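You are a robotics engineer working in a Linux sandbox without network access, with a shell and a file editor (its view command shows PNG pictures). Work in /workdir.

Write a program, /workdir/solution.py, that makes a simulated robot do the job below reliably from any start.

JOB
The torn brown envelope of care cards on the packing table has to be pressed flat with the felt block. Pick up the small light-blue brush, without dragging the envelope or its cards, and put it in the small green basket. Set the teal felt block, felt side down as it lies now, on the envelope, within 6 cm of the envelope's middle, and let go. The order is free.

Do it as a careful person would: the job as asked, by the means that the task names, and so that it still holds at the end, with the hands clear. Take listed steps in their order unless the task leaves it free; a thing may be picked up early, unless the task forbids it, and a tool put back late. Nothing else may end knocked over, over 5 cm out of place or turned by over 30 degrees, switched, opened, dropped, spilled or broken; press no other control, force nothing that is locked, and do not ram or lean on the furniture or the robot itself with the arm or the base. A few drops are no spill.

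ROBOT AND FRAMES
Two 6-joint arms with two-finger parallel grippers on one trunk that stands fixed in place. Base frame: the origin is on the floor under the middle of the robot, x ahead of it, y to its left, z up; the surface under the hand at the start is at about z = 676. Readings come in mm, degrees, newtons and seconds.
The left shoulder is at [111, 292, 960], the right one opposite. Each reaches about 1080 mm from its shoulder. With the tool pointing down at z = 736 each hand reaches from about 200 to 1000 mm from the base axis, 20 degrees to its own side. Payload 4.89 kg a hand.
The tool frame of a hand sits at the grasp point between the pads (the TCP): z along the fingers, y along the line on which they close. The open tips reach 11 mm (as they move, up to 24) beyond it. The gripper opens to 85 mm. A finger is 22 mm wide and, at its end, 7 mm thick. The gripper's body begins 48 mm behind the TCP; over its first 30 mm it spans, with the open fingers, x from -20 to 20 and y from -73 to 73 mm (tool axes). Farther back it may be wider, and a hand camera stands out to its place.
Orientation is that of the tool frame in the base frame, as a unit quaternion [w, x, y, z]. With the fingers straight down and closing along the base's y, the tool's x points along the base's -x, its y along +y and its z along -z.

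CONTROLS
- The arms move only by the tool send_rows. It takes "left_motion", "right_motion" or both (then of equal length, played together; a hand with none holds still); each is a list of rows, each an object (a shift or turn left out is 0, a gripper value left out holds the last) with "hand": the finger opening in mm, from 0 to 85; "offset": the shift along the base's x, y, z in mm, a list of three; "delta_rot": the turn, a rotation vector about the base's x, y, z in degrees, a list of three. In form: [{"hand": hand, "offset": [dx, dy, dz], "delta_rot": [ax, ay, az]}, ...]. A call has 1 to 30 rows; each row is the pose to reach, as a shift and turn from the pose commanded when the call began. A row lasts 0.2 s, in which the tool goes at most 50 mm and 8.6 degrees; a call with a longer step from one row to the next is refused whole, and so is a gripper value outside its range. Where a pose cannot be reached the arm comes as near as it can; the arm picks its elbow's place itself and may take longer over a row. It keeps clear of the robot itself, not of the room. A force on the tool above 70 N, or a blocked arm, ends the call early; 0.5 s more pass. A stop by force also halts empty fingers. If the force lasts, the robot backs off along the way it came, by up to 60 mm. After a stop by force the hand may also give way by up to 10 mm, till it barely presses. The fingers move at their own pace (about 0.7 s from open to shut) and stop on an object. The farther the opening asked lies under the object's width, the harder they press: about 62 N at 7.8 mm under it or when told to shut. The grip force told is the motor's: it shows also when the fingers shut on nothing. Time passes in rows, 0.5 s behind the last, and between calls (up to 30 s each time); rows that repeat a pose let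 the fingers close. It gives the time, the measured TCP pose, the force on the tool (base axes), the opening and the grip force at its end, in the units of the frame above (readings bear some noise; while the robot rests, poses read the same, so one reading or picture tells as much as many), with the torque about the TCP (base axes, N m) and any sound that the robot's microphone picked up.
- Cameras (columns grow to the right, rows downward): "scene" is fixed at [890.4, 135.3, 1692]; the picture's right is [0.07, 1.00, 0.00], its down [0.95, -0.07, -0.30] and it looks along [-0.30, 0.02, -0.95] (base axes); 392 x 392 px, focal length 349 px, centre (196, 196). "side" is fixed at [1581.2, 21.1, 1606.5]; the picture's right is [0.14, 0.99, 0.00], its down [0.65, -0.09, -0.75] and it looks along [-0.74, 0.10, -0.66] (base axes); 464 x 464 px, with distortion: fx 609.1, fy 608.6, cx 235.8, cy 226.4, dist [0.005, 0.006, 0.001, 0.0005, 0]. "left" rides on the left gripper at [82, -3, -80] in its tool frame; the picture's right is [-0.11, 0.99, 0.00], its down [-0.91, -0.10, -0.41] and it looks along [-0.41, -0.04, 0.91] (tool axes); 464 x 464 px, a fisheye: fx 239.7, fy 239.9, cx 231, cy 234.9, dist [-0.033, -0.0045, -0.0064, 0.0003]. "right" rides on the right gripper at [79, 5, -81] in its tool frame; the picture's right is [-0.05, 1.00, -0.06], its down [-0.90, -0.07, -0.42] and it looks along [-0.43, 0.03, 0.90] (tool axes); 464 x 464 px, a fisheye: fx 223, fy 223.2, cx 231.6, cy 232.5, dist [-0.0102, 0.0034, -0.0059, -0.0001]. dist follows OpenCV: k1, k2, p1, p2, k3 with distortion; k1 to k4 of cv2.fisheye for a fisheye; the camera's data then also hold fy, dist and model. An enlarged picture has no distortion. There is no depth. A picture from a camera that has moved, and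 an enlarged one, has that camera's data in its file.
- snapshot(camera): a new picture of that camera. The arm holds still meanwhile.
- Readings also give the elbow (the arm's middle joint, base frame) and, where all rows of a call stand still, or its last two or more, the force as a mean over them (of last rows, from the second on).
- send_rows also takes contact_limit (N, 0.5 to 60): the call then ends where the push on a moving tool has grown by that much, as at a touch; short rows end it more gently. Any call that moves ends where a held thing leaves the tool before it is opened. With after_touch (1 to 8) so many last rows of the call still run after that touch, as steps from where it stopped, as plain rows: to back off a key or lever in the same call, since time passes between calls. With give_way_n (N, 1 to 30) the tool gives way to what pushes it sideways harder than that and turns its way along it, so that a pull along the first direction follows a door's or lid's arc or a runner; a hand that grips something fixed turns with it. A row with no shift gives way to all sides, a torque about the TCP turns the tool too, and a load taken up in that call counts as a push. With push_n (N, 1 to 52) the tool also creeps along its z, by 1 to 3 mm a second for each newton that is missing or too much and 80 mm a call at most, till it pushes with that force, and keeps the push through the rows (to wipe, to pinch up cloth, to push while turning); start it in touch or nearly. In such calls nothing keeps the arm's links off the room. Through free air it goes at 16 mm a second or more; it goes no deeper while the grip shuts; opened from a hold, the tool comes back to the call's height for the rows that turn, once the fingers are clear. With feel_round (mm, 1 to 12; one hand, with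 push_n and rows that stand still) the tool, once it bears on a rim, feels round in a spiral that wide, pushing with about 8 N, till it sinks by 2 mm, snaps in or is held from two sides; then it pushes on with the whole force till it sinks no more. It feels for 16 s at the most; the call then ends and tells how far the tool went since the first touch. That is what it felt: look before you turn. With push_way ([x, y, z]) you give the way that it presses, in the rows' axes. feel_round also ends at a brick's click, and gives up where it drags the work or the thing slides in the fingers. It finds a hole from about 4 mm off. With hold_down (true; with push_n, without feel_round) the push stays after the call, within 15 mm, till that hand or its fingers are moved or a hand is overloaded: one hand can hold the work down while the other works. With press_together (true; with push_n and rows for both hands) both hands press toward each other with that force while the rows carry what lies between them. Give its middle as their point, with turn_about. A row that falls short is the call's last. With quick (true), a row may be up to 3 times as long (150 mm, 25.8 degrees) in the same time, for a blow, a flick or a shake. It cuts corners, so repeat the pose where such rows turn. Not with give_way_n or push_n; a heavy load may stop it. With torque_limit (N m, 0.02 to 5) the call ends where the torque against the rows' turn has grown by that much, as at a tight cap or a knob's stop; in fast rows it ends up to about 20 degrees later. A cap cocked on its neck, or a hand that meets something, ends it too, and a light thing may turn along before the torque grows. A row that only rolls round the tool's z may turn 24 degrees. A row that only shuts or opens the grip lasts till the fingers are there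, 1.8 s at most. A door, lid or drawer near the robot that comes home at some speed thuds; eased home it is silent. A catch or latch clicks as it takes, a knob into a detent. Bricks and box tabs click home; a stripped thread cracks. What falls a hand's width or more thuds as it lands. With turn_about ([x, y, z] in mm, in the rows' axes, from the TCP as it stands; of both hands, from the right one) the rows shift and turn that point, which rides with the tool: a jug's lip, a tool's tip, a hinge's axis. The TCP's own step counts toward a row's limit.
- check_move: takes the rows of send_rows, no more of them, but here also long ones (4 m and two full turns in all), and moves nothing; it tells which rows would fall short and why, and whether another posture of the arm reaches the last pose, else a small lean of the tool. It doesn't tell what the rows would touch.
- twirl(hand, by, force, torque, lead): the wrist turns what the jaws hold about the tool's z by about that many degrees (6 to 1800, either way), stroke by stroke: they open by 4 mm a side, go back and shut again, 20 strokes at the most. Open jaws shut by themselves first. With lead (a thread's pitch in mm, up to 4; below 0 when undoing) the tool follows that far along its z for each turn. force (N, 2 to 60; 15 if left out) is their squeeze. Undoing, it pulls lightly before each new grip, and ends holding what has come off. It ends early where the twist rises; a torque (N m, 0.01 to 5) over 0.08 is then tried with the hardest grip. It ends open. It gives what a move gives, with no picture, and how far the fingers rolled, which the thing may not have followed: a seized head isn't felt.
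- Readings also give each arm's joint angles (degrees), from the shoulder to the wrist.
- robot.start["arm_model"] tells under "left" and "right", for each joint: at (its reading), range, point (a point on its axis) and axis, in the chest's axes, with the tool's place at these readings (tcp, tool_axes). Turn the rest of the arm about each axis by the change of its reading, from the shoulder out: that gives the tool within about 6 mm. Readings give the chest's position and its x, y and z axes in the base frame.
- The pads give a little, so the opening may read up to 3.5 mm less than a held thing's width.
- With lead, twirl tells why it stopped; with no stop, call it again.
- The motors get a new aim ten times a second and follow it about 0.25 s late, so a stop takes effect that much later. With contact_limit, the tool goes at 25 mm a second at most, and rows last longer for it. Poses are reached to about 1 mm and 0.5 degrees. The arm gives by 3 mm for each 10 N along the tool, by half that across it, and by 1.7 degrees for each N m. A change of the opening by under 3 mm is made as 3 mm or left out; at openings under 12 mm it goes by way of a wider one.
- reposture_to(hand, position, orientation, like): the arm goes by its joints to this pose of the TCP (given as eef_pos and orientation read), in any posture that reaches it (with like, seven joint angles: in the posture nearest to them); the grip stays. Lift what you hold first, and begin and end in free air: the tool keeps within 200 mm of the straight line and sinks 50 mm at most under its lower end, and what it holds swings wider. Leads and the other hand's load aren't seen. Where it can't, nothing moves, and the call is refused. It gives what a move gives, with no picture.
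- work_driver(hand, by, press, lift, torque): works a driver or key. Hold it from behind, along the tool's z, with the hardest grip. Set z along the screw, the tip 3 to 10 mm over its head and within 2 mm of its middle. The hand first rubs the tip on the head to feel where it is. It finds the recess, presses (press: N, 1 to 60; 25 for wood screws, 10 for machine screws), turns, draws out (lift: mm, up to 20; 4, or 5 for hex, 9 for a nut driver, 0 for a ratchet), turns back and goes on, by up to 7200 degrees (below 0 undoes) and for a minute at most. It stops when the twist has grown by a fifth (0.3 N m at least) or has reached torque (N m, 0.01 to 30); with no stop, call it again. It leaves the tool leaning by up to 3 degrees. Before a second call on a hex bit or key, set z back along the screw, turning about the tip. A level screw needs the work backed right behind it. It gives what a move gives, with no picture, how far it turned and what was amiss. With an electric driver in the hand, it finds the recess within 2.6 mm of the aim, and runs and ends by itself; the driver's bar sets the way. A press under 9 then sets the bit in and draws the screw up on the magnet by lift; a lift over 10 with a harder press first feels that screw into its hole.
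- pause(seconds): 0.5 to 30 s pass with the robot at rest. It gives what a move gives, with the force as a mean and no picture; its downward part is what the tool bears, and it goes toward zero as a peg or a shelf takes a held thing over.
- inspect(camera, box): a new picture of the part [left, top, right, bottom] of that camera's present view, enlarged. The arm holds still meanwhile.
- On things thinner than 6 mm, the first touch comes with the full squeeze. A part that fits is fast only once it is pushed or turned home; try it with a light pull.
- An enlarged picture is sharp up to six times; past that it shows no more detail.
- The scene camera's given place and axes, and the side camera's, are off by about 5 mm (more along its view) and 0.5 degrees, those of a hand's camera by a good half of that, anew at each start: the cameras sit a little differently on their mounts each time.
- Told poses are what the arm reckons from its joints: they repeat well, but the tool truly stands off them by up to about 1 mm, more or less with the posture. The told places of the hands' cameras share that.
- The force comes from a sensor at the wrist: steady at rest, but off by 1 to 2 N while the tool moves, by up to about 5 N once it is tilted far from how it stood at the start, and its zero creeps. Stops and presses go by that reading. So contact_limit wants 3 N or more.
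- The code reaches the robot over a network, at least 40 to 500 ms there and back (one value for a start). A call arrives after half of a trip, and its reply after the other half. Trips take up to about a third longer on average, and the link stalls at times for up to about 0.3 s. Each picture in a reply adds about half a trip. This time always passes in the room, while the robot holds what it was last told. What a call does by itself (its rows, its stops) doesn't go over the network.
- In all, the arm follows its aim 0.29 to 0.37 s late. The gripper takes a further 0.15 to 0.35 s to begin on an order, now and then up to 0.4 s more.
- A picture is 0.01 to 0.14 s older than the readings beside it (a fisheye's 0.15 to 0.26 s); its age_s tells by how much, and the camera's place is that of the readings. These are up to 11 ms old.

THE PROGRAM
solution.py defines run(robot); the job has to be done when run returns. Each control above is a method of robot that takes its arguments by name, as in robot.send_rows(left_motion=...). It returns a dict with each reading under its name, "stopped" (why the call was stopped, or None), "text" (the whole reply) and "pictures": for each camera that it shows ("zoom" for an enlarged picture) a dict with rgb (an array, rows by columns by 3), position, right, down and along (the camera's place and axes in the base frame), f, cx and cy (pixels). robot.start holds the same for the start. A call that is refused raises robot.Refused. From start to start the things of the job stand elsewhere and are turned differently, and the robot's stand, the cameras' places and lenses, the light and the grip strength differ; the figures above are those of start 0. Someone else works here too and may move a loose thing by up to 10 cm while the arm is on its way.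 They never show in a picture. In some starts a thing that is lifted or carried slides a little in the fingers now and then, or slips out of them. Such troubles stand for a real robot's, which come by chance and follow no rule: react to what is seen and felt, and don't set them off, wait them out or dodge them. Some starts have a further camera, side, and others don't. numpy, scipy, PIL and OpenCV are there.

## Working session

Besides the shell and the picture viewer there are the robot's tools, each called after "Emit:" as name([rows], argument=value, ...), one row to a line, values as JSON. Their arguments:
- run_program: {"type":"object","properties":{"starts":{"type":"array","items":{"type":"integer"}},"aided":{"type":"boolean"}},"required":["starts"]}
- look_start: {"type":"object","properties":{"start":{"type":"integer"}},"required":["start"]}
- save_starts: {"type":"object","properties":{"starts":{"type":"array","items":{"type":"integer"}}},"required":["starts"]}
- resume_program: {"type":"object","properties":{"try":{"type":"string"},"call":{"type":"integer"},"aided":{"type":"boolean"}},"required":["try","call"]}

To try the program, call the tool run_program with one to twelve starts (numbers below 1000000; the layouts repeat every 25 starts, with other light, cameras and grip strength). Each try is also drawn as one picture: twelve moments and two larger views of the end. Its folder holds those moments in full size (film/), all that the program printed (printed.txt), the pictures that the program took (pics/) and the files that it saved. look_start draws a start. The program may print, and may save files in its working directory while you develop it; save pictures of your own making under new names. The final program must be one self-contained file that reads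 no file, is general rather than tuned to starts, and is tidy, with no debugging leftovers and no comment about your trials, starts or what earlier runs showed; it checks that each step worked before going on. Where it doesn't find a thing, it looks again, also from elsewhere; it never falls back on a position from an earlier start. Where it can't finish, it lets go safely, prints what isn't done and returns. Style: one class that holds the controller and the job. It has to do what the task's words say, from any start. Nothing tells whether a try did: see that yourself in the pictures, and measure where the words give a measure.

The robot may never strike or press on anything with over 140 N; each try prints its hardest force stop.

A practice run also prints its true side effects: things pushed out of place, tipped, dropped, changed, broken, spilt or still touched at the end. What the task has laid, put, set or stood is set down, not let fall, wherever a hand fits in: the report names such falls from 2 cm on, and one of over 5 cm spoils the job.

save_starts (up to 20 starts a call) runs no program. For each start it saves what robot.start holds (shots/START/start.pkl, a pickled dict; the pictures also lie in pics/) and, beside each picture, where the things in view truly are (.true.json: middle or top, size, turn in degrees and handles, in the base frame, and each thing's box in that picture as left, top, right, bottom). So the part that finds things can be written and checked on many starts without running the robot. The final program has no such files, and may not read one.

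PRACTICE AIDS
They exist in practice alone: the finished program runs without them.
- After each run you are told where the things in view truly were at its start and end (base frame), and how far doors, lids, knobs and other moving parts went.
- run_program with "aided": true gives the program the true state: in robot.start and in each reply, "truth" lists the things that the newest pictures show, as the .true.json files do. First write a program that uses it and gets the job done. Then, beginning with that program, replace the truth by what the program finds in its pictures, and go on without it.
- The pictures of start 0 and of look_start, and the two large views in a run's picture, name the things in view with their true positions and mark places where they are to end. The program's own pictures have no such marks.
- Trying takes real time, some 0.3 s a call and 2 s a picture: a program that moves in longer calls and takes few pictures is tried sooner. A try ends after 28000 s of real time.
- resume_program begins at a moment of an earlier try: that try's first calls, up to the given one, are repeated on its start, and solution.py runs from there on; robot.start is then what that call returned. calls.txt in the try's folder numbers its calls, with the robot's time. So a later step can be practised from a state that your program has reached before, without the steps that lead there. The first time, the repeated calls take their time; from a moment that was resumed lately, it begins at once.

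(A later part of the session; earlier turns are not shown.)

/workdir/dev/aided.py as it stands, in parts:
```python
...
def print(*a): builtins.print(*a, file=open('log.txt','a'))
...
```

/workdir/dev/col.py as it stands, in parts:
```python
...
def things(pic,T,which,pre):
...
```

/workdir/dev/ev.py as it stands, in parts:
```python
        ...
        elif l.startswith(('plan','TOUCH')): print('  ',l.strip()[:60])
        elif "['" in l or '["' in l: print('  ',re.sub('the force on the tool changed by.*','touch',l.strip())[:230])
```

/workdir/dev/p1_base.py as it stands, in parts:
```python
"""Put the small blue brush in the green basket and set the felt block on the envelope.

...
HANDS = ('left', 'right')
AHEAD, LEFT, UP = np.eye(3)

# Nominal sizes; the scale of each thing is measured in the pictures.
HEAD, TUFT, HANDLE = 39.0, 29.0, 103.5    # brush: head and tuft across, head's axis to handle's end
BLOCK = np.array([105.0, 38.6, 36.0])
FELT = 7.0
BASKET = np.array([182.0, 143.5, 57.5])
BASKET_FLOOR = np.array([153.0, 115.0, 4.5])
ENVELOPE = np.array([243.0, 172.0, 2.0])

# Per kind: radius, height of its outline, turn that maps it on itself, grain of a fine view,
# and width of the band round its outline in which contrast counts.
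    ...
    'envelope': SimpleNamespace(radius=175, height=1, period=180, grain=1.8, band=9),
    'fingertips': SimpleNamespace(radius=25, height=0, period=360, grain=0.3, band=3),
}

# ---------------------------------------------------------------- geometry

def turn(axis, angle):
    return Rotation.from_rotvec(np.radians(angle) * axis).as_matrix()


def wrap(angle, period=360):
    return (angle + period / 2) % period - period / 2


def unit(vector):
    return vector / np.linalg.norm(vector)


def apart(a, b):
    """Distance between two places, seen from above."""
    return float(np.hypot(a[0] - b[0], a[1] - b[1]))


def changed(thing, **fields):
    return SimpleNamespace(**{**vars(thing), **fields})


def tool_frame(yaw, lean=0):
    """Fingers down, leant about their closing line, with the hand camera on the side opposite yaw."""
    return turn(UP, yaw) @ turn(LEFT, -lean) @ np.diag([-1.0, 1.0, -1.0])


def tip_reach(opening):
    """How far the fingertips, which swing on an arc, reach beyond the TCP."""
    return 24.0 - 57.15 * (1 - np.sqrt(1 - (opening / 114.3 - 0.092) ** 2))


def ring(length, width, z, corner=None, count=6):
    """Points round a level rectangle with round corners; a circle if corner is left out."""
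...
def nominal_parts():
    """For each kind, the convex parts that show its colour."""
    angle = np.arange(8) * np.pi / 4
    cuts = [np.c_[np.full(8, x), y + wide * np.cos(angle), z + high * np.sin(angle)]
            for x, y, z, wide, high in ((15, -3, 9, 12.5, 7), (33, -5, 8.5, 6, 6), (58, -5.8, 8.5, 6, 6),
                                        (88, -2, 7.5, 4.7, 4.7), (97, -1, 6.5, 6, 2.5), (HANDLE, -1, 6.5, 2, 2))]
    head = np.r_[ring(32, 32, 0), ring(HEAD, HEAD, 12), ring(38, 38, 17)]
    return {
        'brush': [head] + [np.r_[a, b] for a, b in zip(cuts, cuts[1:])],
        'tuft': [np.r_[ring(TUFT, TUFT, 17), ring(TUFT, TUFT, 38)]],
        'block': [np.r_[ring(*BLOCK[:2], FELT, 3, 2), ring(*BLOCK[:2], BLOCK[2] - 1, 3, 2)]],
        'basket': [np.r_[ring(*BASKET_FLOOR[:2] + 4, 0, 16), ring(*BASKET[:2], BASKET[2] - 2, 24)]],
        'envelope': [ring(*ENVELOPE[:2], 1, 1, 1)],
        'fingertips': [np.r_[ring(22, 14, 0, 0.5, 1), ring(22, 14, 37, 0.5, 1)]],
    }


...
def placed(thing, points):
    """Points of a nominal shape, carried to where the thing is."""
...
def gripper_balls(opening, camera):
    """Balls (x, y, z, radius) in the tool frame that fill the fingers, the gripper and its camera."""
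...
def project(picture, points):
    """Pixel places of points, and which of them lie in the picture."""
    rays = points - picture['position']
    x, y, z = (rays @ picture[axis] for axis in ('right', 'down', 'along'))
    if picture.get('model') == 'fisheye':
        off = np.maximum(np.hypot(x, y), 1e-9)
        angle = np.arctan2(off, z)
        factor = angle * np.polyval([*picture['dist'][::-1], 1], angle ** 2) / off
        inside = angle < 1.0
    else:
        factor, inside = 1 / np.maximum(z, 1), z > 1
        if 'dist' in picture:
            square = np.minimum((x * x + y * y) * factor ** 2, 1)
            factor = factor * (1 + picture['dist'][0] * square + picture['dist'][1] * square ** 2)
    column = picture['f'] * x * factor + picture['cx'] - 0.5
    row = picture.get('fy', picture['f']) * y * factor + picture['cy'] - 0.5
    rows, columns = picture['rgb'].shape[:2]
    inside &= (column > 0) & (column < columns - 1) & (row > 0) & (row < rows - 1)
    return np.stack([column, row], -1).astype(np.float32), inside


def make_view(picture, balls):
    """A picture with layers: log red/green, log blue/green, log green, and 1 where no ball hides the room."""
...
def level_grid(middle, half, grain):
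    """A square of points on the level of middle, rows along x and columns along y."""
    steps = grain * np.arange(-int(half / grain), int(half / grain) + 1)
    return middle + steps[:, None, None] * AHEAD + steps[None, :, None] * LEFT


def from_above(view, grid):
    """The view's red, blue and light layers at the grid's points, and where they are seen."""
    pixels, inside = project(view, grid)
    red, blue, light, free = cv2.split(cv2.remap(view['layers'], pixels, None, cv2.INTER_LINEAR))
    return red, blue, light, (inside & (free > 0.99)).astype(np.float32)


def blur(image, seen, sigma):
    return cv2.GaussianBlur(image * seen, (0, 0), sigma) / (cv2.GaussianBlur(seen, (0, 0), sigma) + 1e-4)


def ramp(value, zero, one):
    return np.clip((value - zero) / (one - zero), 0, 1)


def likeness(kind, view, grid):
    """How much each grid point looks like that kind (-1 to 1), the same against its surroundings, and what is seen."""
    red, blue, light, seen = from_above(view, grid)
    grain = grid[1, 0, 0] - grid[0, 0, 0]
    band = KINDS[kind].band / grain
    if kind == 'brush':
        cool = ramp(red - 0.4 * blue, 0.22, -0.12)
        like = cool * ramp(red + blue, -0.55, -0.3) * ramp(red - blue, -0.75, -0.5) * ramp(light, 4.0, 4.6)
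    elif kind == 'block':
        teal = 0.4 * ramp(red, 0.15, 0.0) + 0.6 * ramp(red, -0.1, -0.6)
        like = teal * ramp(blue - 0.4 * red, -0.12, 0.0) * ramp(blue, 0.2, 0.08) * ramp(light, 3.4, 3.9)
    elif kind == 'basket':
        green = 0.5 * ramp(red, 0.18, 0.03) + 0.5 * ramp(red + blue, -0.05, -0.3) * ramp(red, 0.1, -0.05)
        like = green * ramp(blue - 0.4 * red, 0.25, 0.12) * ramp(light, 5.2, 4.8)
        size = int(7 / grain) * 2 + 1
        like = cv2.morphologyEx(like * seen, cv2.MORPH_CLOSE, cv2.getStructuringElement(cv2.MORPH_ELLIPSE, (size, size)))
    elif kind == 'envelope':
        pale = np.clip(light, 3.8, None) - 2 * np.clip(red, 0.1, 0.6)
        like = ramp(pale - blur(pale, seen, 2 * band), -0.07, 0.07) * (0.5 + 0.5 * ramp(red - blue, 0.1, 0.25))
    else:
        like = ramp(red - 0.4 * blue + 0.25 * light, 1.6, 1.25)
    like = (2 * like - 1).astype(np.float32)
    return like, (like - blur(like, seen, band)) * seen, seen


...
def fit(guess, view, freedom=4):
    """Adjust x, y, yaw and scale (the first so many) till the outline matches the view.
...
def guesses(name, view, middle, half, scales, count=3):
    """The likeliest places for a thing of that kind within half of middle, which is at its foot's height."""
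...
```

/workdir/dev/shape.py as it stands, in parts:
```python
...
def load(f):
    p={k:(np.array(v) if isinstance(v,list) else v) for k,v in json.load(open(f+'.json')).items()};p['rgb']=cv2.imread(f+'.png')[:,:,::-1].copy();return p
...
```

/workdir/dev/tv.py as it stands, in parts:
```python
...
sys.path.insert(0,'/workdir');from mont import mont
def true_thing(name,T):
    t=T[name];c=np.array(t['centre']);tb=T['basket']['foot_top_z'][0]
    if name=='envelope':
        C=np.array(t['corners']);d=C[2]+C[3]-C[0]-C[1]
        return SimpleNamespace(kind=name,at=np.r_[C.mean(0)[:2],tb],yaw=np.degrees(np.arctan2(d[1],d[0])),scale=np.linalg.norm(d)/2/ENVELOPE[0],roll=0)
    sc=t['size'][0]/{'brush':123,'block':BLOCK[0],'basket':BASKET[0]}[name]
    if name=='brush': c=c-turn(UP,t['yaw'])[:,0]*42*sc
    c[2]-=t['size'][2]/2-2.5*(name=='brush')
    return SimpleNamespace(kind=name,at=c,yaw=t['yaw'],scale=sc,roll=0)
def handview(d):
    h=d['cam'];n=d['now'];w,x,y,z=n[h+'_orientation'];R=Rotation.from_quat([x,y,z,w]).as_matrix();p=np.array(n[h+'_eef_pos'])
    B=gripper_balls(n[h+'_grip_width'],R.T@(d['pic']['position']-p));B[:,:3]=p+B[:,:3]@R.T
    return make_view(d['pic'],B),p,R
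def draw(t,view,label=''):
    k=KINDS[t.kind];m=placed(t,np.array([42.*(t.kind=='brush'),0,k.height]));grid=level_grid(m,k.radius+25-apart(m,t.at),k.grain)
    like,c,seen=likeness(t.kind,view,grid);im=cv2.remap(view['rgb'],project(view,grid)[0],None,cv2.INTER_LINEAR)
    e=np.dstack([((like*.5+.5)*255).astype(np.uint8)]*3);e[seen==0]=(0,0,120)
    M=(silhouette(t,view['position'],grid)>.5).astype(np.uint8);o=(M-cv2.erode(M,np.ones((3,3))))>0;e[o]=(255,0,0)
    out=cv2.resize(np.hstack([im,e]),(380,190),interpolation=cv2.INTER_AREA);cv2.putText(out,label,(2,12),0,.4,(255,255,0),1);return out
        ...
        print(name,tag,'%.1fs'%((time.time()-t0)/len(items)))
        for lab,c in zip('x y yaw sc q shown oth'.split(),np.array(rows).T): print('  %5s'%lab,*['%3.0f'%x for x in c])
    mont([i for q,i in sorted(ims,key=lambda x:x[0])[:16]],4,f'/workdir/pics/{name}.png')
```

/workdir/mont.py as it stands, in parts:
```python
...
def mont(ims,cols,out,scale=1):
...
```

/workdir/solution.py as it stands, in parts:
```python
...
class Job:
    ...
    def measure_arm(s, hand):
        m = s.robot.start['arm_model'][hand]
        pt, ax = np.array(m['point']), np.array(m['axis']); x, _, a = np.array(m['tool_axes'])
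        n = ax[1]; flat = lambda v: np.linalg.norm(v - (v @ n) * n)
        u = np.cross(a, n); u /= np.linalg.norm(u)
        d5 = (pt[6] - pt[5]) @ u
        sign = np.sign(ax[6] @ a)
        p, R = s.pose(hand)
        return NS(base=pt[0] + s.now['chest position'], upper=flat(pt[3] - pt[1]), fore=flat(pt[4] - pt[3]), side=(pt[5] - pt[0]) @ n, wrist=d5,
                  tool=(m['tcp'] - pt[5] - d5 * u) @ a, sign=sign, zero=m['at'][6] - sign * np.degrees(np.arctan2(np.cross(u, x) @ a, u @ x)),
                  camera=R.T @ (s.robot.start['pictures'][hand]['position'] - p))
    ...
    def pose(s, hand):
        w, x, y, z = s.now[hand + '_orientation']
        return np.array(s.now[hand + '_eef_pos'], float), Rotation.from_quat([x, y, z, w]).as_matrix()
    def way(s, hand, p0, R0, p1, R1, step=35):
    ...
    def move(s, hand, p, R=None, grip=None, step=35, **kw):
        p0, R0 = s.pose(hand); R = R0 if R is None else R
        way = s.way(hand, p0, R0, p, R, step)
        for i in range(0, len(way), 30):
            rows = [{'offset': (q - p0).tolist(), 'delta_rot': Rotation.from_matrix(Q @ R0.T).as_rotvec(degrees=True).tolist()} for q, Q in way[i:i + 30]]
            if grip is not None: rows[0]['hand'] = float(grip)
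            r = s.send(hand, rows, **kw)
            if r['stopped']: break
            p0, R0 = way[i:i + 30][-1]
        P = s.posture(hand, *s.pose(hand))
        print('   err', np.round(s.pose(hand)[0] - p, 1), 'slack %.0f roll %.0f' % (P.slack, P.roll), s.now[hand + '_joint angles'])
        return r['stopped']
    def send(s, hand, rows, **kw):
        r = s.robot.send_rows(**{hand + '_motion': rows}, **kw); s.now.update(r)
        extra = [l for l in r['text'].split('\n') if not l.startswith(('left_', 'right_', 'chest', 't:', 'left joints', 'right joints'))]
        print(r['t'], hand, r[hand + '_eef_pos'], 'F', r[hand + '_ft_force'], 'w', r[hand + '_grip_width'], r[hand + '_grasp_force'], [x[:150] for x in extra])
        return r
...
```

View /workdir/pics/brush.png

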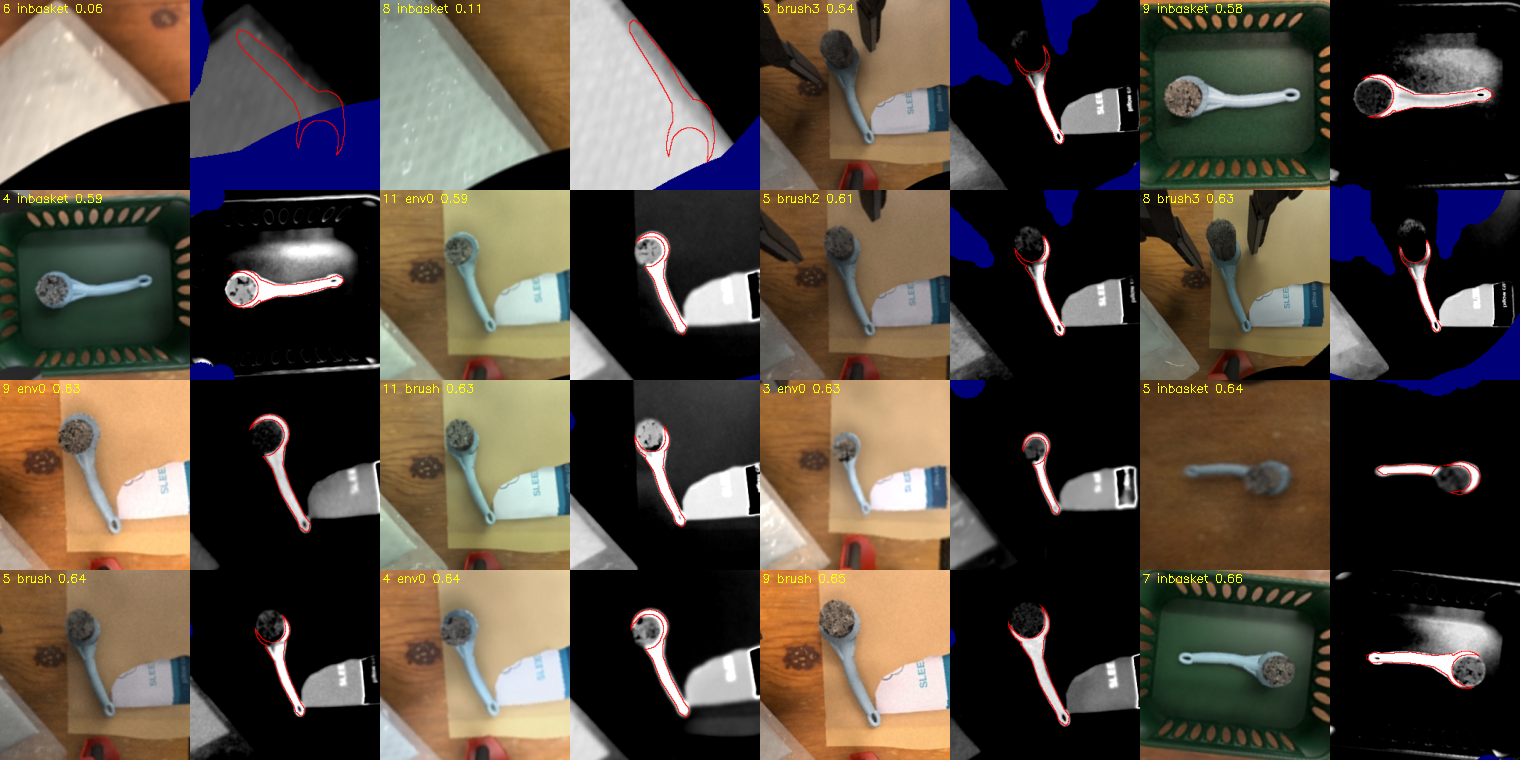

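```bash
cd /workdir/dev; sed -i 's/if apart(x.at,tt.at)>30\]/if apart(x.at,tt.at)>110]/' tv.py; (python3 tv.py block scene survey block block2 block3 done > o1.txt &  python3 tv.py basket scene survey basket inbasket > o2.txt; wait); (python3 tv.py envelope scene survey env0 brush env done > o3.txt & python3 tv.py brush scene side > o4.txt; wait); cat o1.txt o2.txt o3.txt o4.txt | grep -v -E 'shown( 100)+$'; python3 -c "
import cv2,numpy as np
cv2.imwrite('/workdir/pics/a.png',np.vstack([cv2.imread(f'/workdir/pics/{n}.png')[:380] for n in ('block','basket','envelope')]))"
```

```text
block scene 0.3s
      x  -3  -9   8   4   9   4  -6  -1  -4   9   3  -2   2  16   9  -5 -15 -15   9   7   1  -6   1   6  -8  -6 -10  -5
      y   9   9  -6   2  12   1  -0  -1  -1   1   4   2  -4  -6  11  -6   1   1   2  -1  -5   2  -2   5   4  -5   2  -8
    yaw   1  -0   2   0  -1  -0   0  -0   0   0  -0   0   0   0   1  -2   0   0  -1   1   1  -1   0   1   0  -0  -0   0
     sc  -9  -4  -9 -12  -4  -1  -6  -7 -11  -9  -5  -4  -2  -1  -8  -8  -3  -8  -4  -5  -3  -8  -2  -5  -4  -4  -7  -0
      q  78  80  80  79  90  89  89  86  84  74  87  85  87  95  58  62  83  81  91  82  86  47  93  92  90  89  91  90
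    oth   0  24  25   0   0  33   0   0   0   0   0   0   0   0  23  21  31   0   0  24  19  22   0   0  48  25   0   0
block survey 0.3s
      x  -4   2  -4  -4   4  -1  -1  -2  -3   3  -4   4
      y   0   3   1  -0  -3   2  -1   0  -2   2  -4  -1
    yaw   1  -1  -0  -0   0  -0  -0  -0  -1  -1   1  -0
     sc  -7  -9  -1  -3  -4  -2  -4  -2  -4  -4  -6  -4
      q  85  94  90  86  93  92  92  80  85  74  73  77
    oth  47  39  18   0  29   0   0   0   0   0   0   0
block block 0.1s
      x  -4   0  -3  -2   3  -1  -0  -1  -4   1  -3   1
      y   3  -3   1  -3  -2   2  -0  -2  -3  -1  -1  -2
    yaw  -0  -0  -0  -0  -0  -0  -0  -0  -1  -0   1  -0
     sc  -5  -3  -0  -2  -3  -2  -3   1  -3  -1  -5  -3
      q  95  97  95  96  96  96  97  96  97  97  97  98
    oth   0   0  23   0   0   0   0   0   0   0   0   0
block block2 0.1s
      x  -2  -1  -3  -3   2  -1   0  -1  -5   1  -3   0
      y   3  -3   2  -3  -3   2  -0  -2  -2  -1  -1  -2
    yaw  -0  -0   0  -1   0  -0  -0   0  -0  -0   1   0
     sc  -7  -3  -1  -3  -3  -3  -4   0  -4  -1  -6  -3
      q  95  97  97  96  95  98  98  97  97  97  97  98
    oth   0   0   0   0   0   0   0   0   0   0   0   0
block block3 0.1s
      x  -2  -1  -4  -6   2  -0   0  -1  -6   0  -3   0
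      y   3  -2   2  -3  -3   2   0  -2  -3  -1  -1  -2
    yaw  -0   0  -0  -1   0  -0  -0  -0  -1  -0   1  -0
     sc  -9  -3  -1  -5  -2  -3  -5   0  -5  -1  -8  -3
      q  97  96  96  94  95  98  98  95  94  97  96  96
  shown  99  99  98  96  98  99  98  99  98  93  99  91
    oth   0   0   0   0   0   0   0   0   0   0   0   0
block done 0.1s
      x  -3   1  -5  -4   2   0   0  -0  -3 -13  -4   1
      y   2  -2   1  -3  -3   2   1  -2  -3  -3  -1  -2
    yaw   1  -0   0  -0   0   0   0   0  -1   2   0  -0
     sc  -5  -3  -0  -3  -3  -2  -3  -0  -4 -15  -5  -3
      q  95  97  90  96  87  96  96  90  92  88  85  94
  shown 100 100 100 100 100 100 100 100 100   3 100 100
    oth   0   0   0   0   0   0   0   0   0   0   0   0
basket scene 0.1s
      x   1  -6  12   5   6   5  -3   1  -3  12   3  -1   1  17  12  -5 -13 -16   9   8   2  -2   1   8  -9  -4  -7  -5
      y   5   6  -3   3  10   3  -4  -2  -3  -0   1   2  -6 -11  12  -9   0  -5   3  -2  -4   0  -2   5   4  -8   1  -8
    yaw  -1   0   1   0  -1  -0   0   0  -0   1  -0   0  -1   1   0  -1  -0   0   0   0   0  -0   0  -0  -0  -0   1  -0
     sc   2   1   1   2   3   3   3   1   3   1   3   3   2   4   2   3   2   3   4   3   3   3   4   1   3   5   3   3
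      q  79  81  92  93  83  82  83  87  93  85  91  92  88  91  82  78  85  75  92  92  92  79  92  94  92  91  94  92
    oth   0   0   0   0   0   0   0   0   0   0   0   0   0   0   0   0   0   0   0   0   0   0   0   0   0   0   0   0
basket survey 0.1s
      x  -3   1  -5  -3   3  -1  -2  -2  -2   3  -5   1
      y   4  -2   3  -3  -3   2  -2  -3  -0  -0   0  -3
    yaw  -0   0   1  -0   0   0  -0   1  -0  -0  -0   0
     sc   2   2   4   2   3   3   3   4   1   4   3   3
      q  96  93  91  90  93  93  92  93  91  96  96  92
  shown 100 100 100  97 100  95 100 100 100 100 100 100
    oth   0   0   0   0   0   0   0   0   0   0   0   0
basket basket 0.1s
      x  -4  -0  -2  -4   2   0  -1  -1  -3   0  -5  38
      y   2  -2   2  -3  -3   2   0  -2  -2   1  -1   6
    yaw  -0   0   0  -1  -0   1  -0   0  -1  -0  -0 -90
     sc   1   3   3   3   4   3   3   4   1   6   2 -12
      q  91  93  80  87  88  98  95  89  98  93  89  67
  shown  83  81  85  79  85  74  79  85  79  80  87 100
    oth   0   0   0   0   0   0   0   0   0   0   0   0
basket inbasket 0.1s
      x  -3   0  -2  -3   3  -0  -1  -1  -3   0  -6   0
      y   2  -2   3  -3  -3   2  -0  -3  -2   1  -1  -2
    yaw  -0   0   0  -0  -0  -0  -0   0  -0  -0  -0   0
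     sc   1   3   3   3   4   2   2   3   1   5   2   5
      q  97  97  90  97  97  97  97  96  98  98  97  98
  shown  99  96  99  99  99  94  90 100  98  93 100  93
    oth   0   0   0   0   0   0   0   0   0   0   0   0
envelope scene 0.1s
      x   5  -4  14   6  15   5   2   4   0  16   9   1   7  27  14   3  -9  -7  14  12   4   3   5  11  -7   0  -8  -3
      y   7   9   1   1  12   2   1   2  -2   6   3   0  -5  -9  12 -11   1  -1   3  -1  -0   2   0   6   4  -4   3  -8
    yaw  -2  -1  -1  -2  -2  -2  -1  -1  -2  -1  -2  -2  -2  -2  -1  -2  -1  -1  -2  -1  -1  -2  -1  -1  -2  -1  -1  -2
     sc   4   4   4   3   4   2   4   4   4   4   5   3   4   5   3   4   3   5   4   4   4   4   3   4   4   4   2   4
      q  71  74  72  74  69  70  72  73  74  70  74  72  72  68  73  71  71  72  71  74  72  72  76  74  72  71  70  75
    oth  41  42  42  50  44  40  45  39  49  32  41  38  44  41  35  36  41  44  40  49  43  42  59  56  48  40  41  30
envelope survey 0.1s
      x  -2  -1  -8  -8  -2  -4  -6  -9  -2  -8  -4  -4
      y   3  -1   4  -3  -1   3   2   0  -3   2  -1   1
    yaw  -2  -2  -2  -2  -2  -2  -2  -2  -2  -2  -1  -2
     sc   3   3   5   4   5   5   4   6   2   5   2   3
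      q  73  74  70  68  67  74  67  65  72  69  73  68
    oth  32  52  34  38  35  42   0  38  56  37  33  55
envelope env0 0.1s
      x   0   5   1  -1   6   3   3   2   1   6  -2   5
      y   3  -2   3  -0  -3   2   0  -2  -1   0   0   0
    yaw  -1  -2  -2  -2  -2  -2  -1  -1  -2  -2  -1  -2
     sc   1   3   2   1   4   3   2   3   2   5   2   4
      q  74  73  71  73  69  75  70  69  73  71  72  70
  shown 100 100 100  87 100  98 100 100 100 100 100 100
    oth   0   0  20   0   0   0  22  22  21   0  25   0
envelope brush 0.1s
      x   0   5   1   1   5   4   2   2   2   3  -1   4
      y   4  -1   3  -2  -4   2   1  -1  -1  -2   1  -1
    yaw  -1  -2  -1  -2  -1  -2  -1  -1  -2  -2  -1  -2
     sc   0   2   2   3   4   2   2   3   1   6   1   4
      q  72  71  69  71  67  69  71  65  71  71  67  69
  shown  93  92  93  86  93  82  89  94  93  90  95  93
    oth   0  27   0   0  24  21  25   0  24   0   0   0
envelope env 0.1s
      x  -1   2  -2  -0   2  -0   1  -1  -0   4  21   1
      y   2  -5  -0   0  -4  -0  -3  -4   2  12  37  -2
    yaw  -2  -2  -2  -3  -2  -2  -1  -1  -1  -3  88  -1
     sc  -1   1   1   2   1   3   3   5   0   7  -3   4
      q  78  79  76  59  70  68  61  67  62  70  51  51
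  shown  89  80  86  87  82  73  86  74  82  88  95  78
    oth   0   0  26   0   0   0  24   0   0   0   0  26
envelope done 0.1s
      x  -3   1  -3  -1  -2   1   3   2  -1   2  -6   2
      y  -1  -6  -1   0  -2  -0  -3  -4   2   2  -1  -1
    yaw  -2  -2  -2  -2  -2  -1  -1  -2  -2  -2  -2  -2
     sc   1   3   1   2   4   1   2   3   1   5   1   4
      q  76  79  73  71  76  75  70  71  68  70  78  69
  shown  93  87  94  94  92  88  95  89  91  93  92  90
    oth   0  24   0   0  25   0   0   0   0  26   0   0
brush scene 0.6s
      x   1  -8  11   4  12   0  -2   1  -2  12   6  -3   3  25  11  -3 -12 -11   9   9   2  -1   2   7 -11  -3  -8 138
      y   6   9  -0   1  10   3   0   1  -2   5   1   1  -7 -10  11 -12   1  -3   2  -1  -1   1  -1   5   4  -5   4 162
    yaw  -1  -0   1  -0   1  -1  -0  -0   0  -1   1  -1  -0   1  -0  -1  -0  -0   0  -0   1   0   1   0  -1  -0  -1 -24
     sc  -2  -3  -1  -3  -3   2  -1  -7  -3  -3   0  -1  -4   3  -2   0  -1  -2   2   1   2  -1  -2  -5   1   3   0  45
      q  42  43  51  46  38  50  49  45  44  49  36  51  54  50  49  44  55  46  49  38  30  45  38  50  40  44  50  35
    oth  28  31  35  17  24  38  35  31  29  29  31  26  22  24  33  31  27  17  29  35  30  32  26  33  26  29  22  35
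brush side 0.6s
      x  -5  -5   2   1  -0  -2   1   2   0   2   3  -2  -1   8   4   4  -2   3   4  -4  -6  -3   1   0   3   4   0  -0
      y   3  -2  -3  -0   3   8  -2   3  -0   1  -6   2  -3  -1   7   2   7  -6   3   3   0   8   6   4  -2   6   2  -1
    yaw  -2   1  -1  -0  -1  -1  -1   0   1  -0  -0  -1  -1   1  -3   2  -0   2  -1  -2  -2   0  -1   0  -2   1   1   1
     sc  -8   2   3  -3  -3  -2  -5   0  -1  -2  -4   2   1   3   1  -2   2   2   4   2  -2   3   1  -2   1   2  -0   5
      q  53  60  60  46  59  53  47  66  64  50  51  64  57  56  59  70  63  58  44  57  47  60  62  67  58  48  67  56
    oth  25  26  27  21  17  23  12   0  36   0  27  32  38  31  28  40  39  33  30  22  33  29  27   0  20  41   0  24
```

View /workdir/pics/a.png

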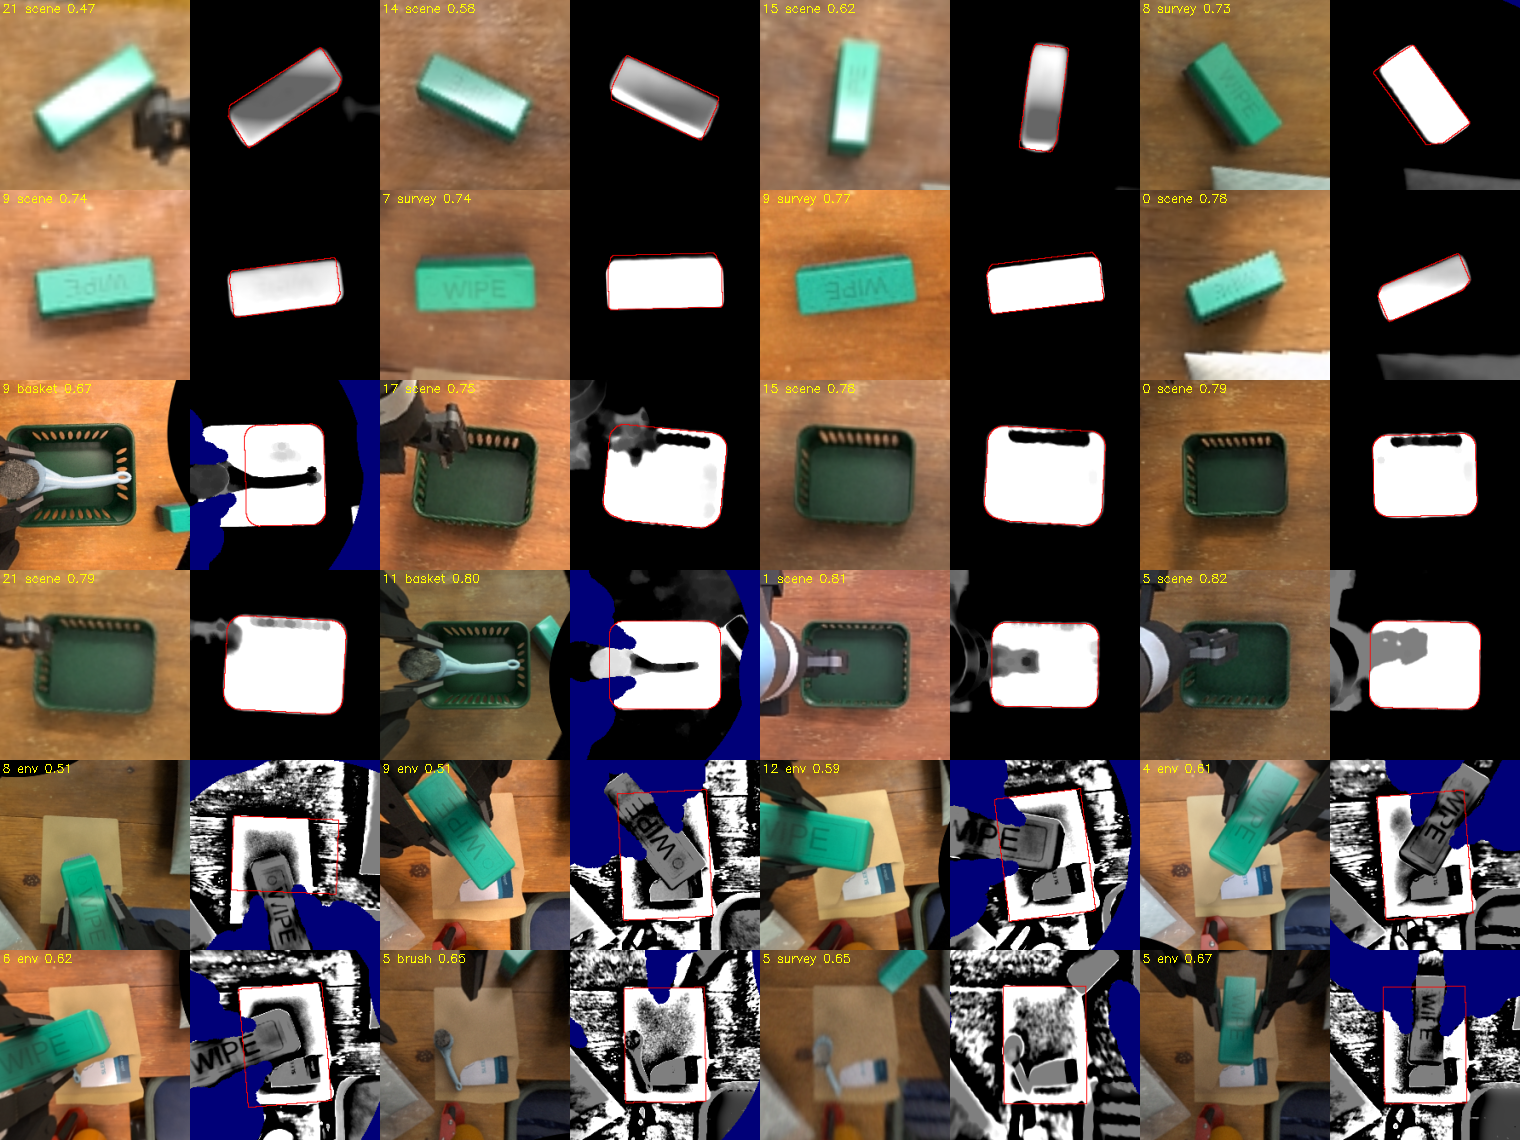

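```bash
cd /workdir/dev; python3 - <<'E'
t=open('p1_base.py').read()
t=t.replace("BASKET = np.array([182.0, 143.5, 57.5])","BASKET = np.array([187.0, 147.5, 57.5])").replace("[243.0, 172.0, 2.0]","[250.0, 177.0]")
t=t.replace("ring(*BLOCK[:2], FELT, 3, 2), ring(*BLOCK[:2], BLOCK[2] - 1, 3, 2)","ring(*BLOCK[:2], FELT, 3, 2), ring(*BLOCK[:2] - 2.2, BLOCK[2] - 1, 3, 2)").replace("FELT = 7.0","FELT = 10.0").replace("*ENVELOPE[:2]","*ENVELOPE")
open('p1_base.py','w').write(t)
E
cat > tf.py <<'E'
from tv import *
ims=[];rows=[]
for f in sorted(glob.glob('/workdir/runs/005*/look*_spot.pkl')):
    d=pickle.load(open(f,'rb'));_,p,R=handview(d);v=make_view(d['pic'],[])
    g=SimpleNamespace(kind='fingertips',at=p+24*R[:,2],yaw=0,scale=1,roll=0)
    t=fit(g,v,2);rows.append([*(R.T@(t.at-g.at))[:2],t.quality*10]);ims.append(draw(t,v,f.split('/')[-2]))
for c in np.array(rows).T: print(*['%5.1f'%x for x in c])
mont(ims,4,'/workdir/pics/a.png')
E
python3 tf.py; python3 tv.py block block2 | head -5
```

```text
 -3.1  -8.5  -3.7  -4.4  -0.1  -4.0  -2.1  -1.7  -3.8  -4.2  -5.0  -4.7
 -2.1   3.8  -3.6   2.4   2.5  -3.8  -4.7   2.9   2.7   5.5   4.0   3.6
  3.0   3.1   2.8   2.7   2.2   3.1   2.9   2.6   2.6   3.2   2.6   3.1
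block block2 0.1s
      x  -1   1  -4  -1   2  -1   0  -1  -4   1  -4   0
      y   3  -3   2  -3  -3   2  -0  -2  -2  -1  -1  -2
    yaw  -0  -0   0  -1  -0  -0  -0  -0  -0  -0   0   0
     sc  -4   1   2   1   1   1  -0   3  -1   1  -2  -1
```

View /workdir/pics/a.png

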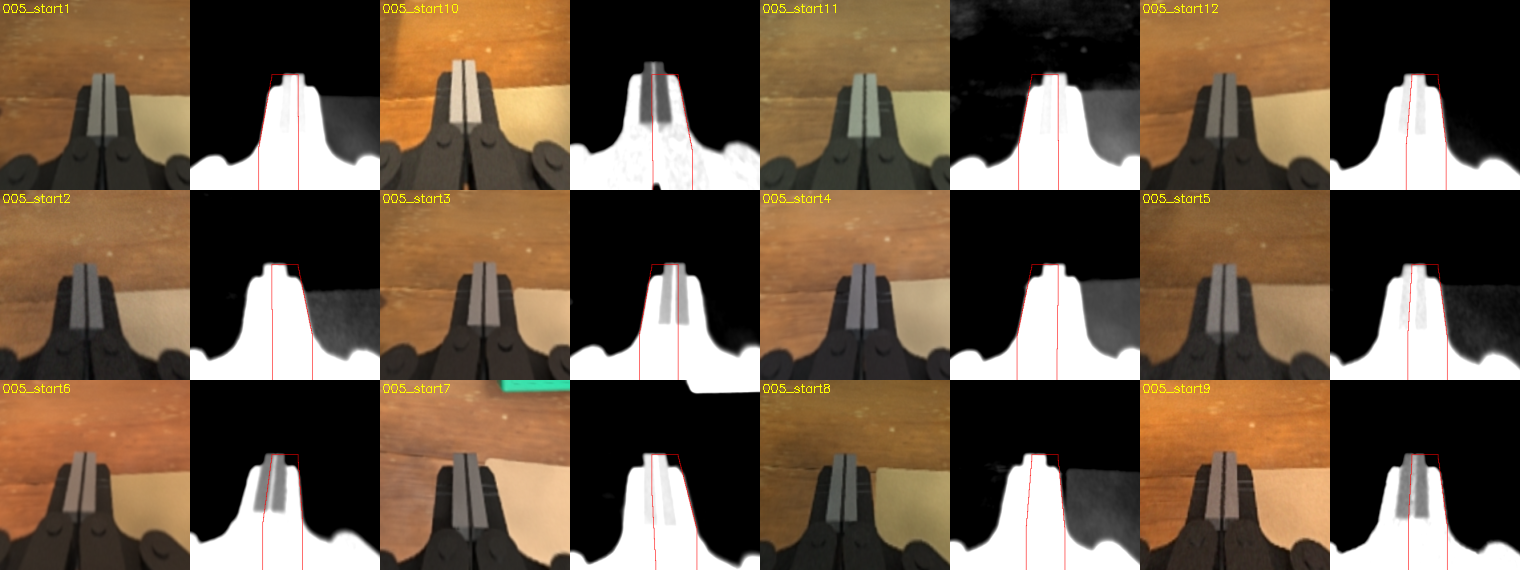

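```bash
cd /workdir/dev; python3 - <<'E'
t=open('p1_base.py').read()
t=t.replace("""        'fingertips': [np.r_[ring(22, 14, 0, 0.5, 1), ring(22, 14, 37, 0.5, 1)]],
""","""        'fingertips': [np.r_[ring(19, 13, 0, 0.5, 1), ring(19, 13, 37, 0.5, 1)],
                       np.r_[ring(12, 23, 4, 0.5, 1), ring(12, 27, 37, 0.5, 1)]],
""")
t=t.replace("like = ramp(red - 0.4 * blue + 0.25 * light, 1.6, 1.25)","""warm, lit = np.percentile(red - blue, 75), np.percentile(light, 60)
        like = np.maximum(ramp(red - blue, 0.6 * warm, 0.6 * warm - 0.12), ramp(light, lit - 0.2, lit - 0.5))""")
t=t.replace("'fingertips': SimpleNamespace(radius=25,","'fingertips': SimpleNamespace(radius=3,")
open('p1_base.py','w').write(t)
E
python3 tf.py; sed -i "s/'%3.0f'%x/FMT%x/; s/^def true_thing/import os;FMT=os.environ.get('FMT','%3.0f')\ndef true_thing/" tv.py; FMT=%5.1f python3 tv.py brush brush2 brush3 | grep -E ' (x|y) ' | cut -c9-
```

```text
 -1.1   0.7  -1.7  -2.3   1.8  -1.4  -0.2   0.0  -1.4  -2.2  -3.2  -1.8
  2.7  -2.0   1.7  -2.9  -2.9   1.3   0.2  -2.3  -2.6  -0.1  -1.2  -2.5
  6.6   6.4   7.9   7.0   6.8   7.0   6.3   7.3   8.0   6.9   7.7   5.4
 -3.0  -0.4  -2.4  -4.3  -0.4  -0.0  -1.7  -0.3  -3.5  -2.8  -3.9  -2.5
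  2.4  -2.2   1.4  -2.5  -4.4   1.7   0.0  -2.0  -3.0  -0.3  -0.5  -2.4
 -1.2  -0.4  -0.8  -3.4   0.9  -0.3  -1.4   2.2  -2.3  -3.2  -2.3  -3.2
  2.4  -2.3   1.1  -2.3  -4.5   1.6   0.0  -2.1  -2.8  -0.3   0.1  -2.4
```

```bash
cd /workdir/dev; cat > p2_room.py <<'E'


def table_height(views):
    """The level at which the wood's grain falls together in the views, and how well it does (up to 1)."""
    scores = {}
    for z in range(520, 920, 4):
        grid = level_grid(np.array([*WORK_MIDDLE, z], float), WORK_HALF, 5)
        grains = []
        for view in views:
            red, blue, light, seen = from_above(view, grid)
            wood = cv2.erode(seen * (red > 0) * (red - blue > 0.3), np.ones((3, 3)))
            grains.append((np.clip(blur(light, wood, 1) - blur(light, wood, 4), -0.08, 0.08) * wood, wood))
        scores[z] = np.mean([(a * b).sum() / np.sqrt((a * a * in_b).sum() * (b * b * in_a).sum() + 1e-2)
                             for (a, in_a), (b, in_b) in itertools.combinations(grains, 2)])
    best = max(scores, key=scores.get)
    return float(best), float(scores[best])


def pillow_points(views, table):
    """Points that fill the large pale things, with heights counted from the table."""
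    grain = 12
    grid = level_grid(np.array([*WORK_MIDDLE, table + 45]), WORK_HALF + 250, grain)
    pale, other = np.zeros((2, len(grid), len(grid)), bool)
    for view in views:
        red, blue, light, seen = from_above(view, grid)
        white = (red < 0.14) & (red > -0.3) & (red - blue < 0.3) & (light > 4.0)
        pale |= white & (seen > 0)
        other |= ~white & (seen > 0)
    filled = cv2.morphologyEx((pale & ~other & (grid[..., 0] > 300)).astype(np.uint8), cv2.MORPH_OPEN, np.ones((2, 2)))
    shapes = [c for c in cv2.findContours(filled, cv2.RETR_EXTERNAL, cv2.CHAIN_APPROX_SIMPLE)[0]
              if cv2.contourArea(c) * grain ** 2 > 12000]
    foot = cv2.dilate(cv2.drawContours(np.zeros_like(filled), shapes, -1, 1, -1), np.ones((3, 3)))
    inward = np.clip(grain * (cv2.distanceTransform(foot, cv2.DIST_L2, 3) - 1), 0, 150)[foot > 0]
    top = 55 + 85 * np.sin(inward / 150 * np.pi / 2)
    return np.vstack([np.c_[grid[foot > 0][:, :2], share * top] for share in (0.4, 0.7, 1)])


def balls_of(thing):
    """Balls (x, y, z, radius) that fill the brush or the block."""
    if thing.kind == 'brush':
        balls = [(0, 0, 11, 20), (0, 0, 28, 18), (24, -4, 9, 11)]
        balls += [(x, np.interp(x, (60, 100), (-6, -1)), 8, 7) for x in range(35, 100, 9)]
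    else:
        balls = [(x, y, z, 14) for x in np.linspace(-42, 42, 7) for y in (-9, 9) for z in (11, 25)]
    balls = np.array(balls, float)
    return np.c_[placed(thing, balls[:, :3]), thing.scale * balls[:, 3]]


def surface_points(thing):
    """Points on the basket's wall, or round the brush or the block."""
    if thing.kind != 'basket':
        balls = balls_of(thing)
        return np.vstack([balls[:, :3] + 0.8 * balls[:, 3:] * way for way in (UP, AHEAD, -AHEAD, LEFT, -LEFT)])
    floor, rim = ring(*BASKET_FLOOR, 14), ring(*BASKET[:2] - 12, BASKET[2], 18)
    loops = [floor + share * (rim - floor) for share in np.linspace(0, 1, 10)] + [ring(*BASKET, 24)]
    return placed(thing, np.vstack([np.linspace(a, b, int(apart(a, b) / 5) + 2)
                                    for loop in loops for a, b in zip(loop, np.roll(loop, 1, 0))]))


def within(points, thing, size):
    """Whether, seen from above, all points lie in a rectangle of that nominal size on the thing."""
    local = (np.atleast_2d(points) - thing.at) @ turn(UP, thing.yaw)
    return bool((np.abs(local[:, :2]) < thing.scale * size[:2] / 2).all())


E
cat > p3_job.py <<'E'
class Job:
    """Controls the robot and does the job."""

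    def __init__(self, robot):
        self.robot = robot
        self.now = dict(robot.start)
        self.fixed_cameras = [name for name in robot.start['pictures'] if name not in HANDS]
        self.arms = {hand: self.measure_arm(hand) for hand in HANDS}
        self.hand = None            # the hand at work; the other one is parked
        self.load = None            # what that hand holds, and the tool's pose when it took it
        self.table = None
        self.pillows = np.zeros((0, 3))
        self.things = {}            # where each thing was last seen
        self.scales = {}            # sizes measured from close by
        self.mistaken = []          # sightings that a closer look did not bear out
        self.done = set()

    # ------------------------------------------------------------ the arms

    def pose(self, hand=None):
        hand = hand or self.hand
        w, x, y, z = self.now[hand + '_orientation']
        return np.array(self.now[hand + '_eef_pos'], float), Rotation.from_quat([x, y, z, w]).as_matrix()

    def opening(self, hand=None):
        return float(np.clip(self.now[(hand or self.hand) + '_grip_width'], 0, OPEN))

    def measure_arm(self, hand):
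        """Link lengths and the camera's place on the tool, from the start readings."""
        model = self.robot.start['arm_model'][hand]
        point, axis = np.array(model['point']), np.array(model['axis'])
        x, _, z = np.array(model['tool_axes'])
        hinge, sense = axis[1], np.sign(axis[6] @ z)
        link = unit(np.cross(z, hinge))
        place, frame = self.pose(hand)
        return SimpleNamespace(
            base=point[0] + self.now['chest position'], side=(point[5] - point[0]) @ hinge,
            upper=np.linalg.norm(np.cross(point[3] - point[1], hinge)),
            fore=np.linalg.norm(np.cross(point[4] - point[3], hinge)),
            link=(point[6] - point[5]) @ link, tool=(model['tcp'] - point[5]) @ z, sense=sense,
            zero=model['at'][6] - sense * np.degrees(np.arctan2(np.cross(link, x) @ z, link @ x)),
            camera=(self.robot.start['pictures'][hand]['position'] - place) @ frame,
            camera_error=np.zeros(3), camera_trust=0.5)

    def posture(self, hand, place, frame):
        """How the arm stands for a tool pose; slack is what the elbow could still stretch."""
        arm, x, z = self.arms[hand], frame[:, 0], frame[:, 2]
        wrist = place - arm.tool * z - arm.base
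        heading = np.arctan2(wrist[1], wrist[0]) - np.arcsin(np.clip(arm.side / np.hypot(*wrist[:2]), -1, 1))
        hinge = np.array([-np.sin(heading), np.cos(heading), 0])
        link = unit(np.cross(z, hinge))
        span = wrist - arm.link * link - arm.side * hinge
        roll = wrap(arm.zero + arm.sense * np.degrees(np.arctan2(-link @ frame[:, 1], link @ x)))
        slack = arm.upper + arm.fore - np.linalg.norm(span)
        return SimpleNamespace(heading=np.degrees(heading), hinge=hinge, wrist=wrist, span=span, roll=roll,
                               slack=slack, possible=3 < slack < 600 and abs(roll) < 171)

    def strain(self, hand, place, frame):
        """A cost for working at this pose and over it: infinite out of reach, nil well inside it."""
        cost = 0
        for rise in (0, HOVER):
            posture = self.posture(hand, place + rise * UP, frame)
            if not posture.possible:
                return np.inf
            cost = max(cost, 0.8 * (30 - posture.slack), 0.2 * (posture.slack - 480), 0.5 * (abs(posture.roll) - 160))
        return cost

    def arm_balls(self, hand, place, frame, opening):
        """Balls that fill the gripper and the arm at a tool pose."""
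        arm, posture = self.arms[hand], self.posture(hand, place, frame)
        gripper = gripper_balls(opening, arm.camera)
        length = np.linalg.norm(posture.span)
        along = (length ** 2 + arm.upper ** 2 - arm.fore ** 2) / (2 * length)
        across = np.sqrt(max(arm.upper ** 2 - along ** 2, 0))
        elbow = (along * posture.span + across * np.cross(posture.span, posture.hinge)) / length
        aside = arm.side * posture.hinge
        links = ((aside, elbow + aside, 9, 58), (elbow, posture.span, 10, 46),
                 (posture.span, posture.span + aside, 4, 48), (posture.span + aside, posture.wrist, 3, 48))
        return np.vstack([np.c_[place + gripper[:, :3] @ frame.T, gripper[:, 3]]]
                         + [np.c_[arm.base + np.linspace(a, b, n), np.full(n, r)] for a, b, n, r in links])

    def way(self, start, end, step):
        """Tool poses from start to end, one for each row, that keep the elbow and the wrist in their ranges."""
        arm = self.arms[self.hand]
        first, last = self.posture(self.hand, *start), self.posture(self.hand, *end)
        change = Rotation.from_matrix(end[1] @ start[1].T).as_quat()
        by_joints = arm.sense * (first.roll - last.roll) + last.heading - first.heading
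        yaw = by_joints + wrap(2 * np.degrees(np.arctan2(change[2], change[3])) - by_joints)
        lean = Rotation.from_matrix(turn(UP, -yaw) @ end[1] @ start[1].T).as_rotvec(degrees=True)

        def between(share):
            frame = turn(UP, share * yaw) @ turn(lean, share) @ start[1]
            outward, hinge, _ = turn(UP, first.heading + share * (last.heading - first.heading)).T
            place = arm.base + arm.side * hinge + arm.link * unit(np.cross(frame[:, 2], hinge)) + arm.tool * frame[:, 2]
            rise = start[0][2] + share * (end[0][2] - start[0][2]) - place[2]
            reach = (1 - share) * np.hypot(*first.span[:2]) + share * np.hypot(*last.span[:2])
            most = np.sqrt(max((arm.upper + arm.fore - 3.5) ** 2 - rise ** 2, 0))
            return place + rise * UP + min(reach, most) * outward, frame

        length = 8 * np.linalg.norm(np.diff([between(i / 8)[0] for i in range(9)], axis=0), axis=1).max()
        count = int(max(length / step, (abs(yaw) + np.linalg.norm(lean)) / 8))
        shares = np.cumsum([0.3, 0.65, *[1] * count, 0.65, 0.3] if step > CREEP else [1] * (count + 1))
        return [between(share) for share in shares / shares[-1]]

    # ------------------------------------------------------------ moving

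    @staticmethod
    def rows(start, poses):
        return [{'offset': (place - start[0]).tolist(),
                 'delta_rot': Rotation.from_matrix(frame @ start[1].T).as_rotvec(degrees=True).tolist()}
                for place, frame in poses]

    def send(self, rows, **limits):
        """Play rows with the hand at work; true if nothing stopped them."""
        reply = self.robot.send_rows(**{self.hand + '_motion': rows}, **limits)
        self.now.update(reply)
        return not reply['stopped']

    def follow(self, poses, opening=None, **limits):
        """Go through the poses; true if the tool got to the last one unhindered."""
        start = self.pose()
        for first in range(0, len(poses), 30):
            part = poses[first:first + 30]
            rows = self.rows(start, part)
            if opening is not None:
                rows[0]['hand'] = float(opening)
            if not self.send(rows, **limits) or np.linalg.norm(self.pose()[0] - part[-1][0]) > 6:
                return False
            start = self.pose()
        return True

    def grip(self, opening):
        self.send([{'hand': float(np.clip(opening, 0, OPEN))}, {}, {}])

    def rise(self, height, step=20):
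        place, frame = self.pose()
        return self.follow(self.way((place, frame), (place + height * UP, frame), step))

    def feel_down(self, place, frame, slow):
        """Sink to a pose, slowly over the last stretch; true if something was met on the way."""
        here = self.pose()
        near = (place + min(slow, max(here[0][2] - place[2] - 1, 0)) * UP, frame)
        return not self.follow(self.way(here, near, CREEP) + self.way(near, (place, frame), 2), contact_limit=TOUCH)

    def obstacles(self, without=None):
        points = [surface_points(thing) for name, thing in self.things.items() if name not in ('envelope', without)]
        return cKDTree(np.vstack([np.zeros((1, 3)), self.pillows + self.table * UP, *points]))

    @staticmethod
    def gap(obstacles, balls):
        """The least distance between the balls and the obstacles, up to 40."""
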